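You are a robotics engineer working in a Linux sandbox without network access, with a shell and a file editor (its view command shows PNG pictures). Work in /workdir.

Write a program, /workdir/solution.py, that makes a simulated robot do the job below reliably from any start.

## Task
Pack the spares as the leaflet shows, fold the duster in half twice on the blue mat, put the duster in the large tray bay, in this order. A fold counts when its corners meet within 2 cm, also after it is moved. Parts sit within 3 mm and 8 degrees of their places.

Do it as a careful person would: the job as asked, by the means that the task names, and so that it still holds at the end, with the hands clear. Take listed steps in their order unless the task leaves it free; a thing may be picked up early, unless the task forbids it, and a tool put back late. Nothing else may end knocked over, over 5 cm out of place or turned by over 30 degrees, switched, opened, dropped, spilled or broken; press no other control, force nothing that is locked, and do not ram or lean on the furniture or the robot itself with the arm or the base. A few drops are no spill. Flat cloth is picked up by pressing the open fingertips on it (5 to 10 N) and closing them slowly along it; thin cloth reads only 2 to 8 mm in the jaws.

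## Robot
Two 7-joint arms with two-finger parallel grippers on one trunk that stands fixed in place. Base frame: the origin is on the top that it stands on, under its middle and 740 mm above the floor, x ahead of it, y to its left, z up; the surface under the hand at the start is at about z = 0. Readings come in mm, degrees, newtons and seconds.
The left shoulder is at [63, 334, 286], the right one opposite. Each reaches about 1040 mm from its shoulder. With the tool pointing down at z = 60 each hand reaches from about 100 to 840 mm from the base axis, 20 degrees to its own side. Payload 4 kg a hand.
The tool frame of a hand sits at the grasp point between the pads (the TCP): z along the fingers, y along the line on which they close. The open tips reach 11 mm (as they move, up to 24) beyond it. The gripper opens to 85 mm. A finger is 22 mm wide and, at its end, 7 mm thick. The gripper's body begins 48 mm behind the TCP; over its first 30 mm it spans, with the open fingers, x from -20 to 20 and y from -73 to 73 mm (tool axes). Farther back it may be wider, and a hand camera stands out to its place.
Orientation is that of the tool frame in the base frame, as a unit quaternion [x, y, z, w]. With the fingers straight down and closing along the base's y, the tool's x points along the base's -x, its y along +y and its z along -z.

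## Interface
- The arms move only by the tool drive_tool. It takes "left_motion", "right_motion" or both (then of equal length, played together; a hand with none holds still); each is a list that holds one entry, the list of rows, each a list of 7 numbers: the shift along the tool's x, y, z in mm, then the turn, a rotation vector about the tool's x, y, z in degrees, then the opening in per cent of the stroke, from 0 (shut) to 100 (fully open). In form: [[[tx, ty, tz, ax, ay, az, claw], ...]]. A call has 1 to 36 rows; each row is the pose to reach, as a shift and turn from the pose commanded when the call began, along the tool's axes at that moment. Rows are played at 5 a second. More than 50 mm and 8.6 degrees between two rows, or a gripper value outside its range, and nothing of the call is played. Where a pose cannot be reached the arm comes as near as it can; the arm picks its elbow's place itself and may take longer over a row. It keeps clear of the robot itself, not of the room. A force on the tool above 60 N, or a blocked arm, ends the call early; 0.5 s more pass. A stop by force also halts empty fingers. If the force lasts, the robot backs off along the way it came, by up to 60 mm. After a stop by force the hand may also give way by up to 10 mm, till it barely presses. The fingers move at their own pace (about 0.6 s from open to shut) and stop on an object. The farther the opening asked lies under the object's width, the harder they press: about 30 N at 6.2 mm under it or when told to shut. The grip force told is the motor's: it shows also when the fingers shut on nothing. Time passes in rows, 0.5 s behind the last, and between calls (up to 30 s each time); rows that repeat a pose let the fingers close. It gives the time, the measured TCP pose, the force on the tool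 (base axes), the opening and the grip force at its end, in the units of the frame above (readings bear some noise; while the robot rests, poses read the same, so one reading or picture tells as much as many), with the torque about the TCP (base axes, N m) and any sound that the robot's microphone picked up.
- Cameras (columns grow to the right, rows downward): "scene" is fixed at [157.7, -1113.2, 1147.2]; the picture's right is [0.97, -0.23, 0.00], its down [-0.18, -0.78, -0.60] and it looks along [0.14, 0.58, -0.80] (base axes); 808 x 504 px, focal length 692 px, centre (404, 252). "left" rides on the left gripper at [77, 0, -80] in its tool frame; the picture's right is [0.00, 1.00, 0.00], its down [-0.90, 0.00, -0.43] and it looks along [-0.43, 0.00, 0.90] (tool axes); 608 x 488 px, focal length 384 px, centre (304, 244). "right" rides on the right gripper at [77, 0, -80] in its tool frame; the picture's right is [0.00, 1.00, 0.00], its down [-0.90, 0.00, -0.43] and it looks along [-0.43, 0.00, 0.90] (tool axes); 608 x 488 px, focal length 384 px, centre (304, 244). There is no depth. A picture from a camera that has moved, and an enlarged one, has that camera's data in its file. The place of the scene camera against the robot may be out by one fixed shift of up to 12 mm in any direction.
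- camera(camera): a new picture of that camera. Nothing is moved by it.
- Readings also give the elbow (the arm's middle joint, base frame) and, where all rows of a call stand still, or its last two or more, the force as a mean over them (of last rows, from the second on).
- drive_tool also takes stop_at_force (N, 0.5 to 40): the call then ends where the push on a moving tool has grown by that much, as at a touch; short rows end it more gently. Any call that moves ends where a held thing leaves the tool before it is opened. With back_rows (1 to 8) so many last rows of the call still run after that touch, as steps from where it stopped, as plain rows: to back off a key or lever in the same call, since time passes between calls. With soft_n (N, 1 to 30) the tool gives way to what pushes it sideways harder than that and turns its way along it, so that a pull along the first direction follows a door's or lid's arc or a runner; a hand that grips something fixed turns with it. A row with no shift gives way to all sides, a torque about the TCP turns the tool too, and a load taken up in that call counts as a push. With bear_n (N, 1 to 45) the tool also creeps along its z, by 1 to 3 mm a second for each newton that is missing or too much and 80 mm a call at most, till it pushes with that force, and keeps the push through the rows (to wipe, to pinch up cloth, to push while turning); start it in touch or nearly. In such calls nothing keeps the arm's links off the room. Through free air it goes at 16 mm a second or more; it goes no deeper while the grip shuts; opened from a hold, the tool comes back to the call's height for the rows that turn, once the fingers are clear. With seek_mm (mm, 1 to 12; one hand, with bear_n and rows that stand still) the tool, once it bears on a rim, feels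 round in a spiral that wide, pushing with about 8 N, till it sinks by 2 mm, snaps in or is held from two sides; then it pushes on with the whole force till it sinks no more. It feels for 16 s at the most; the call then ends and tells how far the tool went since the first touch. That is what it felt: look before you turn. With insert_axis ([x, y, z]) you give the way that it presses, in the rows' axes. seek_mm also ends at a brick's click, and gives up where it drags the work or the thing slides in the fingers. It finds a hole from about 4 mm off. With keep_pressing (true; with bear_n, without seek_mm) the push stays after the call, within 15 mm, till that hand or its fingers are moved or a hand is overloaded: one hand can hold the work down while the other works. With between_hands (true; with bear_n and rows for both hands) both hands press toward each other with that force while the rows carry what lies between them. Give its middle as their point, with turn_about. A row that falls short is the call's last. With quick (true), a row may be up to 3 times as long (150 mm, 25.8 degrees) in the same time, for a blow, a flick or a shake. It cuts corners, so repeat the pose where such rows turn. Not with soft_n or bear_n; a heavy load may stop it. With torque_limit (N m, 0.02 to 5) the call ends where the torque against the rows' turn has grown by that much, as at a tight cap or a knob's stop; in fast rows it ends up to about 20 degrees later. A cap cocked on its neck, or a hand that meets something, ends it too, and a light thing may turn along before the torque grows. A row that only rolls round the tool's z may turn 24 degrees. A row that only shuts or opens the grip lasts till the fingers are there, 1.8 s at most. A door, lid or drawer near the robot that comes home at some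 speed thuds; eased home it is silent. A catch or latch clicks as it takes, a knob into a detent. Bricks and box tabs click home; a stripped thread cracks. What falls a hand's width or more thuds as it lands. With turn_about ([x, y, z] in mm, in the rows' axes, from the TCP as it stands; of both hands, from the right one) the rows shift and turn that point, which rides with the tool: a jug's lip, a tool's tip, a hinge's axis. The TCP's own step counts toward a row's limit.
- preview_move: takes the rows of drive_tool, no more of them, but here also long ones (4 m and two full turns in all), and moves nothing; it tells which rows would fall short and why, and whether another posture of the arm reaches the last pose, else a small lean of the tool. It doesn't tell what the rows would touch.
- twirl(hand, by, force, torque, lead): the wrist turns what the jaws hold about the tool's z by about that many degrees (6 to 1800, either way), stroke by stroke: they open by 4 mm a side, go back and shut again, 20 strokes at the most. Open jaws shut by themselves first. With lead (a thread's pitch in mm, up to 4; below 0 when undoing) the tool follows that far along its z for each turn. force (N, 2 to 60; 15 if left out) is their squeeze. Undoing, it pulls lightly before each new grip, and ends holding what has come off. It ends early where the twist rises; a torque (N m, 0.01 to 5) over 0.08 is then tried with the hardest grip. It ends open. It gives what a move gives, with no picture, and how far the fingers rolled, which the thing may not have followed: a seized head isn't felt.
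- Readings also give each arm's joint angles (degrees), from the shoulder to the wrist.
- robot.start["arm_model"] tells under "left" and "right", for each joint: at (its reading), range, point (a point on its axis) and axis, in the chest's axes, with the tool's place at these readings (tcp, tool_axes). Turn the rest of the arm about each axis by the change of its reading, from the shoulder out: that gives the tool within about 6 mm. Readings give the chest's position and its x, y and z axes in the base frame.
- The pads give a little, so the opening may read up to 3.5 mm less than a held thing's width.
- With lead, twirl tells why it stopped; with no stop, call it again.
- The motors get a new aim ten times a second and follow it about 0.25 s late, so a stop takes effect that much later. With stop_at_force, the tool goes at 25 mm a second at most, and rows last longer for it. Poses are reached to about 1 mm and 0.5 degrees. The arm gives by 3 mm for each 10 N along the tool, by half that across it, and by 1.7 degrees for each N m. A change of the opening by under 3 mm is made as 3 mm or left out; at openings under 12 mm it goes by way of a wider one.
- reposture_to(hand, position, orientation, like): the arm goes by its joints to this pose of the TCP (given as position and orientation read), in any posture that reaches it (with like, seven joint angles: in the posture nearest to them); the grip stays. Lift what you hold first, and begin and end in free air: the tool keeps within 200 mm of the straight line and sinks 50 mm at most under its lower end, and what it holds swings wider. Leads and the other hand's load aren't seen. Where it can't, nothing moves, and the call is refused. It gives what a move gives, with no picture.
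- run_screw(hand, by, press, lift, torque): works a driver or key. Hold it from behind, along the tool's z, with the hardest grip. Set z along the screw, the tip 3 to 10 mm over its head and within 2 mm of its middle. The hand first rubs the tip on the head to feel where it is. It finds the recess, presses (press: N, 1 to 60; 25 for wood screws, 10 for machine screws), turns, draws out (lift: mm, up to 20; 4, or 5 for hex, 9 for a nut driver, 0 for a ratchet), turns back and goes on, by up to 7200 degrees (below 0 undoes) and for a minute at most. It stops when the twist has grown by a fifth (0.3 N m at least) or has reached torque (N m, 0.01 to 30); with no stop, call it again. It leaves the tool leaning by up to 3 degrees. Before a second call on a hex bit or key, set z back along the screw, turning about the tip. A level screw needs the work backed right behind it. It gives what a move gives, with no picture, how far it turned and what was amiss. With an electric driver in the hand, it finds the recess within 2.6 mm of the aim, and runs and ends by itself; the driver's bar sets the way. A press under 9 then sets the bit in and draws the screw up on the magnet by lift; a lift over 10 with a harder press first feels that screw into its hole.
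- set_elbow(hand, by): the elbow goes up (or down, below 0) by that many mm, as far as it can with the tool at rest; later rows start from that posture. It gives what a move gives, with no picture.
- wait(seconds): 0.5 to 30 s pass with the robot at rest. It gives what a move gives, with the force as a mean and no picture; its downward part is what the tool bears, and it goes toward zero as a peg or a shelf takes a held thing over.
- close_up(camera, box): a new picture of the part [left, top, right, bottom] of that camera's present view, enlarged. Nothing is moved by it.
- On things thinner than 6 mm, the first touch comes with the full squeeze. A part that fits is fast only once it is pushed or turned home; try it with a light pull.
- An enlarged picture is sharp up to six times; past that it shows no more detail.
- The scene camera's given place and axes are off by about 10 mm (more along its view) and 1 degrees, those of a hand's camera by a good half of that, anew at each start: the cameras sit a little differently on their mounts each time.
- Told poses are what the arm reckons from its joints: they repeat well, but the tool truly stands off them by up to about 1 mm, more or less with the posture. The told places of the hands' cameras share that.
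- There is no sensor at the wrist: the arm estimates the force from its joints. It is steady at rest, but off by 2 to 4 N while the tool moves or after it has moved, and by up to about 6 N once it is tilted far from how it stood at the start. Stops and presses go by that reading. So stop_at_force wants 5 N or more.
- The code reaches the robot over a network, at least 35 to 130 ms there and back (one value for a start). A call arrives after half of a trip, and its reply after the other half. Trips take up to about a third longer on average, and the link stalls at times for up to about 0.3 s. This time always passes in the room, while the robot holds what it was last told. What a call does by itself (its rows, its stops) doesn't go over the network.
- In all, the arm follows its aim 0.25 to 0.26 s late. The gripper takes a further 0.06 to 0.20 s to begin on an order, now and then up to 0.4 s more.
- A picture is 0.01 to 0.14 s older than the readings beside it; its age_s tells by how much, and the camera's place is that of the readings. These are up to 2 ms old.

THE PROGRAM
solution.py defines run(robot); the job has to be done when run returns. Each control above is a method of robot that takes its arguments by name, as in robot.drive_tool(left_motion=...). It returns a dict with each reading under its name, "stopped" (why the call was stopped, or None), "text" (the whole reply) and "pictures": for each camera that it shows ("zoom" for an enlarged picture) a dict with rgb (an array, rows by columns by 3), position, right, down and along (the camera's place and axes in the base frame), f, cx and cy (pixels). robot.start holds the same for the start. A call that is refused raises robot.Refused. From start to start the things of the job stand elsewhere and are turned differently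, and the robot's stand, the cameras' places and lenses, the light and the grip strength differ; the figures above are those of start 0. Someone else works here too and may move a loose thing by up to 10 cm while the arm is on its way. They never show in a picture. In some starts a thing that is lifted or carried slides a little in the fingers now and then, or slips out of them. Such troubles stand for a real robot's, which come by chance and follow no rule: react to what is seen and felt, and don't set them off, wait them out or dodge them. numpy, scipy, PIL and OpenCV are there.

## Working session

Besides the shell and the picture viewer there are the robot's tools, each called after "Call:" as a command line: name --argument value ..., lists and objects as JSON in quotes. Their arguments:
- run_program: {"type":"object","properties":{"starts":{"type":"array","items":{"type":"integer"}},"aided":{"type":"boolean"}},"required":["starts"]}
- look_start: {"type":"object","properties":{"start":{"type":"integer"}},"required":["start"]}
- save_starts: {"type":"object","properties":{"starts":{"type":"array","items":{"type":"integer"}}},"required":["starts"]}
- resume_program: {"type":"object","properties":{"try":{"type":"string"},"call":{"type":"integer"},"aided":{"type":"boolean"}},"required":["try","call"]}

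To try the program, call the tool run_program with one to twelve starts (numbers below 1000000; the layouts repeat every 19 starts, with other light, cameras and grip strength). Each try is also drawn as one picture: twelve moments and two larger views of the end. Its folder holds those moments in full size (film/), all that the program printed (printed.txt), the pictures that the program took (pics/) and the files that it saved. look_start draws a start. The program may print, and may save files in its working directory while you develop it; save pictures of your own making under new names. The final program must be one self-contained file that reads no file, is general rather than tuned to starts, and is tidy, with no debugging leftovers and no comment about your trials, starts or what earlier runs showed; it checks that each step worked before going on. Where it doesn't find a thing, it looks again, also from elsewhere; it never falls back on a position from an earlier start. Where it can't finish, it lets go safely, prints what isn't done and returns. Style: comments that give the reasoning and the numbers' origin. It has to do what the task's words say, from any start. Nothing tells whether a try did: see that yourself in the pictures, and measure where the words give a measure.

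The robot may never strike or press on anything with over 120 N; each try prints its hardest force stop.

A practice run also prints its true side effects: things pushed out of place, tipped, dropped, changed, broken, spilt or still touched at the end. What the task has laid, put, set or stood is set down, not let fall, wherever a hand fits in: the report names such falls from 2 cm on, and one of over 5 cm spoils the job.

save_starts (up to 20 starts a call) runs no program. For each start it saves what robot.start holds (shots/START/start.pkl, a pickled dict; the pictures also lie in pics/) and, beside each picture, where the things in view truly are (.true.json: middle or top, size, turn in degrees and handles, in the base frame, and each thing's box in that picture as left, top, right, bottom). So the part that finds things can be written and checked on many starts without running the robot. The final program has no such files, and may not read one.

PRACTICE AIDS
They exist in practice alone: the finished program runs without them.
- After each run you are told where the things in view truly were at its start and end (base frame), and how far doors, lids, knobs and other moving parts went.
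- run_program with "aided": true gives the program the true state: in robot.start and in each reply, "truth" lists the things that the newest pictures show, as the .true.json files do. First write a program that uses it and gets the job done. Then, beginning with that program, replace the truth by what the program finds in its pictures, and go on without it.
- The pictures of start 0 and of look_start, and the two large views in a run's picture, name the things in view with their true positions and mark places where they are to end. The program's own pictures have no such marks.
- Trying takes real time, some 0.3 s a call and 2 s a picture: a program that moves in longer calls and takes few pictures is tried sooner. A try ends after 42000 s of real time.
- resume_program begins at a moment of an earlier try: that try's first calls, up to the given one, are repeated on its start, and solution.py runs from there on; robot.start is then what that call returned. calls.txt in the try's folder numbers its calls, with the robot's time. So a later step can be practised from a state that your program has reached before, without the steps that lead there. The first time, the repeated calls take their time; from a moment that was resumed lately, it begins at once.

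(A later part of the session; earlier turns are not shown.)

View /workdir/tmp/m.png

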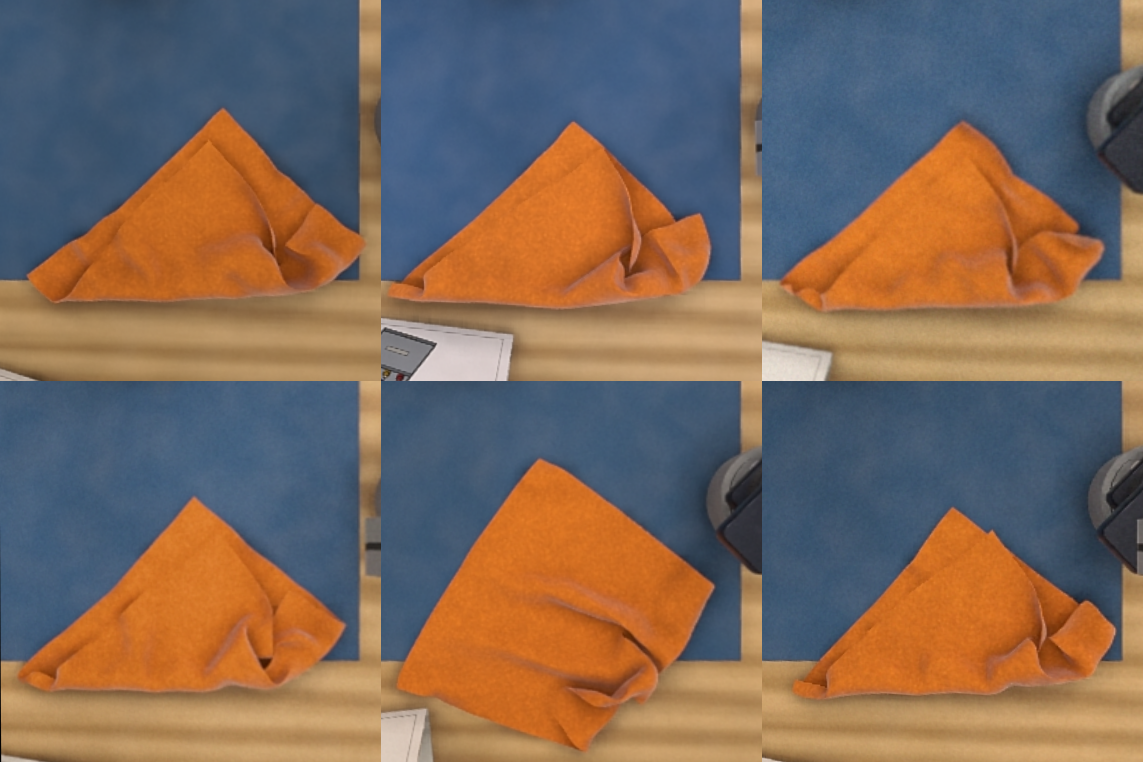

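```bash
cd /workdir; cat dev/src/e_pack.py
```

```text
# --------------------------------------------------------------------------- the spares

CARRY = 64.0   # height of a carried part's lowest point: the tallest thing on its way stands 50 high
# Places in the empty bay, clear of its label, where a fallen part is laid and then stood up.
LAY_AT, STAND_AT = (0.0, -115.0), (0.0, -15.0)


class Packer:
    """Puts the spares into their holders with the right hand."""

    def __init__(self, bench):
        self.bench, self.arms = bench, bench.arms
        self.loose = {}      # part -> (foot, turn of its label), while it is known to stand there
        self.last = {}       # part -> where it was last seen or held
        self.packed = []
        self.misses = 0      # grips that have failed in a row

    def pack_all(self):
        self.survey()
        for spare in SPARES:
            # A part that fell upside down among the holders needs five rounds.
            if not any(self.pack(spare, attempt) for attempt in range(12)):
                raise Trouble(f"the {spare.name} could not be packed")
            self.packed.append(spare)

    def pack(self, spare, attempt):
        self.sight(spare)
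        if spare not in self.loose:
            if attempt and self.sits(spare):
                return True
            if not self.recover(spare):
                return False
        load = self.pick(spare)
        self.misses = self.misses + 1 if load is None else 0
        return load is not None and self.seat(spare, *load) and self.sits(spare)

    # ---- finding

    def lookouts(self):
        tray = self.bench.tray
        for u, v, yaw in ((190, 20, 180), (0, 0, 180), (200, -110, 180), (190, 120, 90), (330, 0, 180), (-60, 90, 180)):
            yield Pose.looking(tray(u, v), 400, tray.yaw + yaw, 8, gap=STROKE)

    def survey(self):
        """Look over the table round the tray, place by place, until all parts have been seen standing."""
        for pose in self.lookouts():
            view = self.bench.look("right", pose)
            for spare in (s for s in SPARES if s not in self.loose):
                spots = [at_height(view.hit(px.mean(axis=0), np.mean(spare.band)), 0) for px in view.spots(spare.colour)]
                fits = [view.part(spare, c, 8) for c in spots if np.any(abs(self.bench.tray.local(c)) > TRAY_HALF)]
                # The leaflet's drawings have the parts' colours too, but no wood round them.
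                fits = [f for f in fits if f[2] > 0.55 and
                        view.plan(view.colour("wood"), Frame(f[0], 0), 0, spare.radius + 22, 2).mean() > 0.25]
                if fits:
                    self.loose[spare] = max(fits, key=lambda f: f[2])[:2]
            if len(self.loose) == len(SPARES):
                break
        log("survey", {s.name[:6]: c[0][:2].round().tolist() for s, c in self.loose.items()})

    def refit(self, view, spare):
        """Refit the tray's frame on the empty holders in view, so that it is exact at this part's."""
        bench, z = self.bench, (TRAY_FLOOR + RING_TOP) / 2
        found = {s: view.hit(px, RING_TOP if s.boxy else z)
                 for _, s, px in bench.rings(view, 12, [s for s in SPARES if s not in self.packed])}
        anchors = sorted(found, key=lambda s: np.hypot(*np.subtract(s.seat, spare.seat)))
        for anchor in anchors:
            arms = [(found[s] - found[anchor], bench.tray(*s.seat) - bench.tray(*anchor.seat)) for s in anchors if s is not anchor]
            turns = [wrap(bearing(a) - bearing(b)) for a, b in arms if abs(np.hypot(*a[:2]) - np.hypot(*b[:2])) < 1.5]
            if turns or len(found) == 1:
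                # One pair of holders gives the turn to a degree only, so the old turn counts as well.
                yaw = bench.tray.yaw + np.median(turns + [0.0])
                log("  refit", anchor.name, (found[anchor] - bench.tray(*anchor.seat))[:2], np.array(turns))
                bench.tray = Frame(found[anchor] - Frame((0, 0), yaw)(*anchor.seat), yaw)
                return True
        return False

    def sight(self, spare):
        """Measure the part's holder from right above it: the arm is then as it will be when it brings the part."""
        for _ in range(2):
            tray = self.bench.tray
            self.arms.lift(HOVER, "right")
            view = self.bench.look("right", Pose(tray(*spare.seat, HOVER), tray.yaw + 180))
            if self.refit(view, spare) or any(self.in_seat(view, s) for s in self.packed[-2:]):
                return
            log("  TRAY?", spare.name, show=True)
            self.bench.find_tray()

    def in_seat(self, view, spare):
        tray = self.bench.tray
        foot, turn, quality = view.part(spare, tray(*spare.seat, TRAY_FLOOR), 8, seated=True)
        log("  in seat", spare.name, (foot - tray(*spare.seat))[:2], turn, round(quality, 2))
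        # One that stands on the rim shows 6 mm off from here; a label may be 8 degrees off.
        return quality > 0.45 and np.linalg.norm(tray.local(foot) - spare.seat) < 3.2 and (
            turn is None or abs(wrap(turn - tray.yaw, 180)) < 5)

    def sits(self, spare):
        tray = self.bench.tray
        view = self.bench.look("right", Pose(tray(*spare.seat, HOVER), tray.yaw + 180))
        if self.in_seat(view, spare):
            return True
        log("  NOT SEATED", spare.name, show=True)
        return False

    def known(self, view, spare):
        """Mask of what may be mistaken for this part: its holder, the packed parts, the bay's label."""
        tray, mask = self.bench.tray, np.zeros(view.light.shape, np.uint8)
        shapes = [(BAY_CENTRE, (94, 28), (TRAY_FLOOR,))]
        shapes += [(s.seat, np.array(s.size) + 11, (TRAY_FLOOR, RING_TOP)) for s in self.packed + [spare]]
        shapes += [(s.seat, np.array(s.size) + 3, (TRAY_FLOOR, TRAY_FLOOR + s.height)) for s in self.packed]
        if spare.colour == "black":   # the fingers, and the shade in the small rings
            mask[285:] = 1
            shapes += [(s.seat, s.size, (RING_TOP,)) for s in SPARES if s.radius < 12]
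        for place, size, band in shapes:
            cv2.fillConvexPoly(mask, view.outline(tray(*place), size, band, tray.yaw).astype(np.int32), 1)
        return mask > 0

    def track_down(self, spare):
        """Foot and rotation of a part that may have fallen, rolled or been moved."""
        bench, tray = self.bench, self.bench.tray
        yaw, tried = tray.yaw + 180, []

        def known(view):
            return self.known(view, spare)

        def over(p, aside, slant, distance, gap):
            # The leaflet leans back from v = 200 on; below v = 215 the hand stays well clear of it.
            u, v = tray.local(p) + (-25, aside)
            return Pose.looking(tray(u, min(v, 215), 20), distance, yaw, slant, gap)

        first = [over(self.last[spare], 0, 15, 330, STROKE)] if spare in self.last else []
        for pose in first + list(self.lookouts()):
            view, guesses = bench.look("right", pose), []
            for colour in {c for c, _, _ in spare.bands if c == spare.colour or np.mean(spare.colours == c) > 0.45}:
                for px in view.spots(colour):
                    seeds = np.concatenate([view.hit(px, z) for z in (10, 20, 30, 40)])
                    u, v = tray.local(seeds.mean(axis=0))
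                    if u > -160 and v < 260:   # not the duster, nor the leaflet's drawings
                        foot, turn, quality = fit_pose(spare, [view], known, colour, seeds, 5, 400)
                        place = foot + turn.apply(spare.skin.mean(axis=0))
                        if quality > 0.25:
                            guesses.append((quality - np.hypot(*(place - self.last.get(spare, place))[:2]) / 500, place, colour, seeds))
            for _, place, colour, seeds in sorted(guesses, key=lambda g: -g[0])[:3]:
                if all(np.linalg.norm((place - p)[:2]) > 15 for p in tried):
                    tried.append(place)
                    # From three sides, each about 25 degrees off plumb, for its height and tilt.
                    views = [bench.look("right", over(place, aside, slant, 250, 0)) for aside, slant in ((100, 10), (0, 30), (-100, 10))]
                    foot, turn, quality = fit_pose(spare, views, known, colour, seeds)
                    log("  FOUND", spare.name, tray.local(foot), foot[2], "axis", (10 * turn.apply(UP) @ np.array([tray.u, tray.v, UP]).T).round(), quality, show=True)
                    if quality > 0.33:
                        return foot, turn
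        raise Trouble(f"the {spare.name} was not found")

    # ---- picking up

    def room(self, spare, place, yaw, gap, z):
        """How far the open fingers, with their tips at the height z, stay from what else stands there."""
        tray = self.bench.tray
        x, y = np.meshgrid(np.linspace(-11, 11, 7), np.outer((-1, 1), (0, 0.5, 1)))

        def fingers(top):   # 22 wide; 7 thick at the tip and a millimetre more for each 4 above it
            return tray.local(Frame(place, yaw)(x.ravel(), (np.sign(y + 1e-9 * np.repeat((-1, 1), 3)[:, None]) * gap / 2
                                                           + y * (7 + (top - z) / 4)).ravel()))

        things = [(s.seat, s.radius + s.play + RING_WALL, RING_TOP) for s in SPARES]
        things += [(s.seat, s.radius, TRAY_FLOOR + s.height) for s in self.packed]
        things += [(tray.local(foot), s.radius, s.height) for s, (foot, _) in self.loose.items() if s is not spare]
        room = [np.linalg.norm(fingers(top) - c, axis=1).min() - r for c, r, top in things if top > z - 1]
        if z < TRAY_RIM + 1:
            p = fingers(TRAY_RIM)
            edge = np.max(abs(p) - TRAY_HALF, axis=1)
            room += [abs(edge + 1.5).min() - 1.5, np.maximum(abs(p[:, 1] - DIVIDER) - 1.5, edge).min()]
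        return min(room + [8.0])

    @staticmethod
    def across(spare, turn, yaw):
        """Width of the standing part between jaws at this yaw."""
        return spare.size[0] if spare.boxy and abs(wrap(turn - yaw, 180)) > 45 else spare.size[1]

    def grip_yaw(self, spare, foot, turn):
        """The yaw that leaves the open fingers most room. The camera stays on the side off the leaflet,
        and a label lies along the fingers' width if it can, as there is most room so at the holder."""
        tray = self.bench.tray
        yaws = tray.yaw + np.arange(30, 211, 10)
        if spare.boxy:
            yaws = [tray.yaw + 120 + wrap(turn + k - tray.yaw - 120, 180) for k in (0, 90)]
        return max(yaws, key=lambda yaw: self.room(spare, foot, yaw, self.across(spare, turn, yaw) + 12, foot[2] + spare.tips)
                   - (abs(yaw - tray.yaw - 180) / 60 if turn is None else abs(wrap(turn - yaw, 180)) / 20))

    def holds(self, width):
        return self.arms.now["right_grip_force"] > 6 and width - 6 < self.arms.width("right") < width + 4

    def pick(self, spare):
        """Grip a standing part. Gives its width, its label's turn in the jaws and the TCP's height over its foot."""
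        arms = self.arms
        foot, turn = self.loose.pop(spare)
        yaw = self.grip_yaw(spare, foot, turn)
        self.last[spare] = foot
        # Look from right above it, and again from half way down: it may have been moved meanwhile.
        for z in (HOVER, foot[2] + max(spare.height + 50, 100)):
            view = self.bench.look("right", Pose(at_height(foot, z), yaw, gap=62))
            seen, turn, quality = view.part(spare, foot, 10)
            log(" ", spare.name, "seen", seen - foot, turn, round(quality, 2), "yaw", round(yaw))
            if quality < 0.5 or np.linalg.norm(seen - foot) > 5:
                log("  MOVED", spare.name, z, quality, seen - foot, show=True)
                return None
            foot = seen
            if spare.boxy:
                yaw += wrap(turn - yaw, 90)
        width = self.across(spare, turn, yaw)
        grip = Pose(foot + (spare.tips + tip_length(width)) * UP, yaw, gap=width + 12)
        arms.settle("right", grip.but(place=foot + (spare.height + 30) * UP))
        if arms.go(5.0, right=grip, stop_at_force=7):
            arms.jaws(2, right=width - 4)   # some 18 N: a firm hold, but not the hardest
            log("  gripped", arms.width("right"), arms.now["right_grip_force"], arms.measured("right").place - grip.place)
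            if self.holds(width):
                return width, None if turn is None else turn - yaw, grip.place[2] - foot[2]
            arms.jaws(right=width + 12)
        log("  MISSED", spare.name, arms.now["stopped"], show=True)
        return None

    # ---- putting in

    def carry(self, spare, width, *poses):
        """False if the part slips out on the way."""
        self.arms.go(25.0, right=list(poses))
        self.last[spare] = self.arms.aim["right"].place
        if not self.holds(width):
            log("  LOST", spare.name, self.bench.tray.local(self.last[spare]), show=True)
        return self.holds(width)

    def seat(self, spare, width, twist, stem):
        arms, bench = self.arms, self.bench
        picked, (u, v), high = arms.aim["right"], spare.seat, stem + CARRY
        # By way of the empty bay, where a part that slips does no harm and is easily picked up again.
        if not self.carry(spare, width, picked.but(place=at_height(picked.place, max(high, picked.place[2] + 25))),
                          Pose(bench.tray(u - 15, 0, high), bench.tray.yaw + 180)):
            return False
        view = bench.look("right")
        if not any(np.linalg.norm(view.project(bench.tray(*s.seat, 12)) - px) < 6
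                   for _, s, px in bench.rings(view, 8, [s for s in SPARES if s not in self.packed])):
            log("  TRAY MOVED?", spare.name, show=True)
            self.sight(spare)
        tray = bench.tray
        # Jaws across the rows leave most room; a label has to lie along them, as in the leaflet.
        yaw = tray.yaw + (180 if twist is None else 135 + wrap(45 - twist, 180))
        above = Pose(tray(u, v, stem + RING_TOP + 8), yaw)
        if not self.carry(spare, width, arms.aim["right"].but(yaw=yaw), above.but(place=tray(u, v, high)), above):
            return False
        arms.settle("right", above)
        log("  above", arms.measured("right").place - above.place, arms.measured("right").yaw - yaw)

        def on_rim():   # the rim is 16 mm over the floor; the part may have slid down a little in the jaws
            return arms.measured("right").place[2] - stem - TRAY_FLOOR > 10

        arms.touch("right", RING_TOP - TRAY_FLOOR + 11, 6)
        short = arms.measured("right").place[2] - stem - TRAY_FLOOR
        log("  down", spare.name, short, arms.force("right"), show=abs(short) > 2.5)
        if on_rim() and self.holds(width):
            arms.play({"right": [arms.aim["right"]] * 2}, bear_n=8, seek_mm=6)
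            log("  seek", arms.measured("right").place[2] - stem - TRAY_FLOOR, show=True)
            if on_rim() and self.holds(width):   # it must have shifted in the jaws: grip it anew
                aside = Pose(tray(*STAND_AT, high), yaw)
                if self.carry(spare, width, above.but(place=tray(u, v, high)), aside):
                    self.set_down(spare, width, aside.but(place=tray(*STAND_AT, stem + TRAY_FLOOR)))
                return False
        arms.jaws(2, right=width + 7)
        arms.lift(HOVER, "right")
        return True

    def set_down(self, spare, width, pose):
        """Lower the part until it is felt to rest, near `pose`; let go and draw back along the fingers."""
        arms = self.arms
        if self.carry(spare, width, pose.shifted(15 * UP)):
            arms.touch("right", 25, 6)
            log("  set down", arms.measured("right").place[2] - pose.place[2], show=True)
            arms.jaws(3, right=width + 14)
            there = arms.aim["right"]
            back = there.shifted(there.turn.apply(-45 * UP) + 10 * UP)
            arms.go(20.0, right=[back, back.but(place=at_height(back.place, 130))])
            arms.go(right=Pose(at_height(pose.place, HOVER), pose.yaw))

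    # ---- a part that isn't standing where it stood

    def recover(self, spare):
        """Find the part anew. True if it stands upright; if not, it is brought one step nearer to that."""
        tray = self.bench.tray
        foot, turn = self.track_down(spare)
        axis = turn.apply(UP)
        body = foot + turn.apply(spare.skin)
        if spare.two_headed:
            # The spool may stand on either end. Of the fuse pack only the label tells the top; while that
            # is out of sight any side will do for it, as long as all quarter turns go the same way.
            up = tray.v if abs(axis[2]) < 0.9 else -UP if spare.boxy else UP
            if axis @ up < 0:
                foot, turn, axis = foot + spare.height * axis, turn * Rotation.from_euler("x", 180, degrees=True), -axis
        top = at_height(body.mean(axis=0), body[:, 2].max())
        upright = self.bench.look("right", Pose(at_height(top, HOVER), tray.yaw + 180)).printed(top) if spare.boxy else axis[2] > 0.9
        self.last[spare] = middle = body.mean(axis=0)
        if upright:
            floors = (TRAY_FLOOR, RING_TOP) if np.all(abs(tray.local(middle)) < TRAY_HALF) else (0.0,)
            near = at_height(middle, min(floors, key=lambda z: abs(z - body[:, 2].min())))
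            near, label, quality = self.bench.look("right", Pose(at_height(near, HOVER), tray.yaw + 180)).part(spare, near, 8)
            if quality > 0.5 and self.misses < 2:
                self.loose[spare] = near, label
                return True
        # The way that its top end points, or will point after a quarter turn.
        way = bearing(axis) if abs(axis[2]) < 0.9 else bearing(turn.apply([1, 0, 0])) if spare.boxy else tray.yaw + 90
        u, v = tray.local(middle) - LAY_AT
        ready = abs(u) < 65 and -25 < v < 120 and abs(wrap(way - tray.yaw - 90, 360 if abs(axis[2]) < 0.9 else 90)) < 35
        if ready and abs(axis[2]) > 0.9:
            way = tray.yaw + 90 + wrap(way - tray.yaw - 90, 90)
        self.turn_over(spare, foot, turn, way, ready and not upright and axis[2] < 0.5)
        return False

    def turn_over(self, spare, foot, turn, way, tip):
        """Take the part across its axis and lay it in the bay with `way` toward the holders; or, if it
        lies so already, `tip` it up by a quarter turn: the fingers lean 20 degrees one way to take it
        and 70 the other way to stand it, which keeps both the camera and the wrist off the tray."""
        arms, tray = self.arms, self.bench.tray
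        axis, body = turn.apply(UP), foot + turn.apply(spare.skin)
        if tip:   # it rests on the bay's floor, which is known better than the pictures give its height
            foot, body = (p + (TRAY_FLOOR - body[:, 2].min()) * UP for p in (foot, body))
        plans = []
        for along in (0,) if tip else (0, -5, 5, -10, 10):
            at = foot + (spare.tips + along) * axis
            for askew in (0,) if tip or spare.boxy else (0, -20, 20) if abs(axis[2]) < 0.9 else range(-90, 90, 30):
                yaw = 135 + wrap(way + askew + 180 - 135, 360 if tip else 180)
                x, y = Frame(at, yaw).local(body).T
                y = y[abs(x) < 12]
                place = at + heading(yaw + 90) * (y.max() + y.min()) / 2
                for z in (max(at[2] - 4, body[:, 2].min() + 5.5), RING_TOP + 1.5, TRAY_RIM + 1.5):
                    # Room for the fingers comes first, then a hold below the part's widest place.
                    merit = min(self.room(spare, place, yaw, np.ptp(y) + 6, z), 3) - abs(z - at[2] + 4) / 3
                    plans.append((merit - abs(along) / 8 - abs(askew) / 40 - 9 * (z < at[2] - 5), at_height(place, z), yaw, askew))
        plans.sort(key=lambda plan: -plan[0])
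        merit, tips, yaw, askew = plans[0 if tip else self.misses]   # another hold, if the best one keeps failing
        x, y = Frame(tips, yaw - askew).local(body).T
        width = np.ptp(y[abs(x) < 9])
        gap = width + 6 + abs(askew) / 3 + np.clip(2 * self.room(spare, tips, yaw, width + 8, tips[2]), 0, 8)
        grip = Pose.of_tips(tips, yaw, -20 * tip * heading(way), gap)
        log("  TIP" if tip else "  LAY", spare.name, merit, tray.local(tips), tips[2], yaw, width, gap, show=True)
        arms.go(right=grip.but(place=at_height(grip.place, HOVER)))
        arms.settle("right", grip.but(place=at_height(grip.place, 85)))
        if not arms.go(5.0, right=grip, stop_at_force=6):
            log("  blocked", arms.measured("right").place[2] - grip.place[2], show=True)
            arms.go(right=arms.aim["right"].shifted(1.5 * UP))
        arms.jaws(3, right=width - 5)
        log("  width", arms.width("right"), arms.now["right_grip_force"], show=True)
        if not self.holds(width):
            arms.jaws(right=gap)
            self.misses += 1
            return
        held, self.misses = arms.aim["right"], 0
        if tip:
            end = Pose.of_tips(tray(*STAND_AT), tray.yaw + 270, 70 * tray.v, width - 5)
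        else:
            end = Pose(tray(*LAY_AT), yaw + wrap(tray.yaw + 90 - way - askew + yaw - 135) + 135 - yaw, gap=width - 5)
        swing = end.turn * held.turn.inv()
        end.place[2] = TRAY_FLOOR - swing.apply(body - held.place)[:, 2].min()
        high = held.place[2] + CARRY - body[:, 2].min()
        if self.carry(spare, width, held.but(place=at_height(held.place, high)), end.but(place=at_height(end.place, high))):
            self.set_down(spare, width, end)
```

```bash
cd /workdir; sed -n '162,222p' dev/src/b_see.py
```

```text
                    free |= paint(self.outline(c, outer, (floor, RING_TOP), yaw)) & (1 - inside)
                return inside, free
            return self.match(likeness, shape, centre, band.mean(), reach)

        if spare.boxy:
            # Its sides are white too, but lie in half shade: keep what is nearly as light as the top.
            plan = self.plan(np.where(likeness > 0.5, self.light, 0).astype(np.float32), Frame(near, 0), band[1], 20, 1)
            top = np.percentile(plan[plan > 0], 85) if (plan > 0).any() else 0.0
            likeness = likeness * soft(self.light - top + 0.09, 0.08)
            yaw = self.grain(likeness, near, band[1], 24 + min(reach, 6))
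            centre, _ = fit(near, yaw, reach)
            yaw = self.grain(likeness, centre, band[1], 24)
            centre, quality = fit(centre, yaw, 2)
        else:
            centre, quality = fit(near, 0.0, reach)
            yaw = self.grain(soft(0.3 - self.bg, 0.4), centre, band[1], 16) if spare.colour == "blue" else None
        return at_height(centre, floor), yaw, quality

    def printed(self, centre):
        """Whether the white face with this centre bears letters."""
        face = self.plan(self.light, Frame(centre, 0), centre[2], 6, 0.5)
        return np.ptp(np.percentile(face, (10, 90))) > 0.15

    def grain(self, likeness, centre, z, radius):
        """Direction of the long side of the oblong patch (a label, a box's top) round `centre`."""
        patch = self.plan(likeness, Frame(centre, 0), z, radius, 0.25)
        g = np.linspace(-radius, radius, len(patch))
        mask = np.uint8((patch > 0.5) & (np.hypot(g[:, None], g[None, :]) < radius))
        mask = cv2.morphologyEx(mask, cv2.MORPH_CLOSE, np.ones((7, 7), np.uint8))
        blobs = cv2.findContours(mask, cv2.RETR_EXTERNAL, cv2.CHAIN_APPROX_SIMPLE)[0]
        if not blobs:
            return 0.0
        m = cv2.moments(cv2.convexHull(max(blobs, key=cv2.contourArea)))
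        return np.degrees(0.5 * np.arctan2(2 * m["mu11"], m["mu02"] - m["mu20"]))

    def spots(self, colour):
        """Pixels of each patch of a colour that isn't far too large or small for a part."""
        labels, _ = ndimage.label(ndimage.binary_opening(self.colour(colour) > 0.5, np.ones((4, 4))))
        for k, box in enumerate(ndimage.find_objects(labels), 1):
            pixels = np.argwhere(labels[box] == k)[:, ::-1] + (box[1].start, box[0].start)
            centre = self.hit(pixels.mean(axis=0), 20)
            area = len(pixels) * ((centre - self.place) @ self.axes[:, 2] / self.f) ** 2
            if 50 < area < 5000 and np.linalg.norm(centre - self.place) < 900:
                yield pixels

    def tray(self):
        """The tray's frame, from the pattern of its bright rings; None if they don't show."""
        middle, half, step = self.hit(self.middle, RING_TOP), 400, 2.0
        frame, maps = Frame(middle, 0), []
        g = np.hypot(*np.mgrid[-16:17, -16:17]) * step
        for spare in RINGED:
            r = spare.size[0] / 2 + spare.play + RING_WALL / 2
            on, off = np.float32(abs(g - r) < 3), np.float32(abs(g - r - 9) < 2)
            plan = self.plan(self.colour(spare.holder), frame, 12, half, step)
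            maps.append(cv2.dilate(cv2.filter2D(plan, -1, on / on.sum() - off / off.sum()), np.ones((3, 3))))
        best = (0.0, None)
        for yaw in range(-180, 180, 2):
            offsets = [Frame((0, 0), yaw)(s.seat[0], s.seat[1] - 97)[:2] / step for s in RINGED]
            score = sum(np.roll(m, -np.round(o).astype(int), (0, 1)) for m, o in zip(maps, offsets))
            if score.max() > best[0]:
                rows = frame(*(np.array(np.unravel_index(score.argmax(), score.shape)) * step - half))
```

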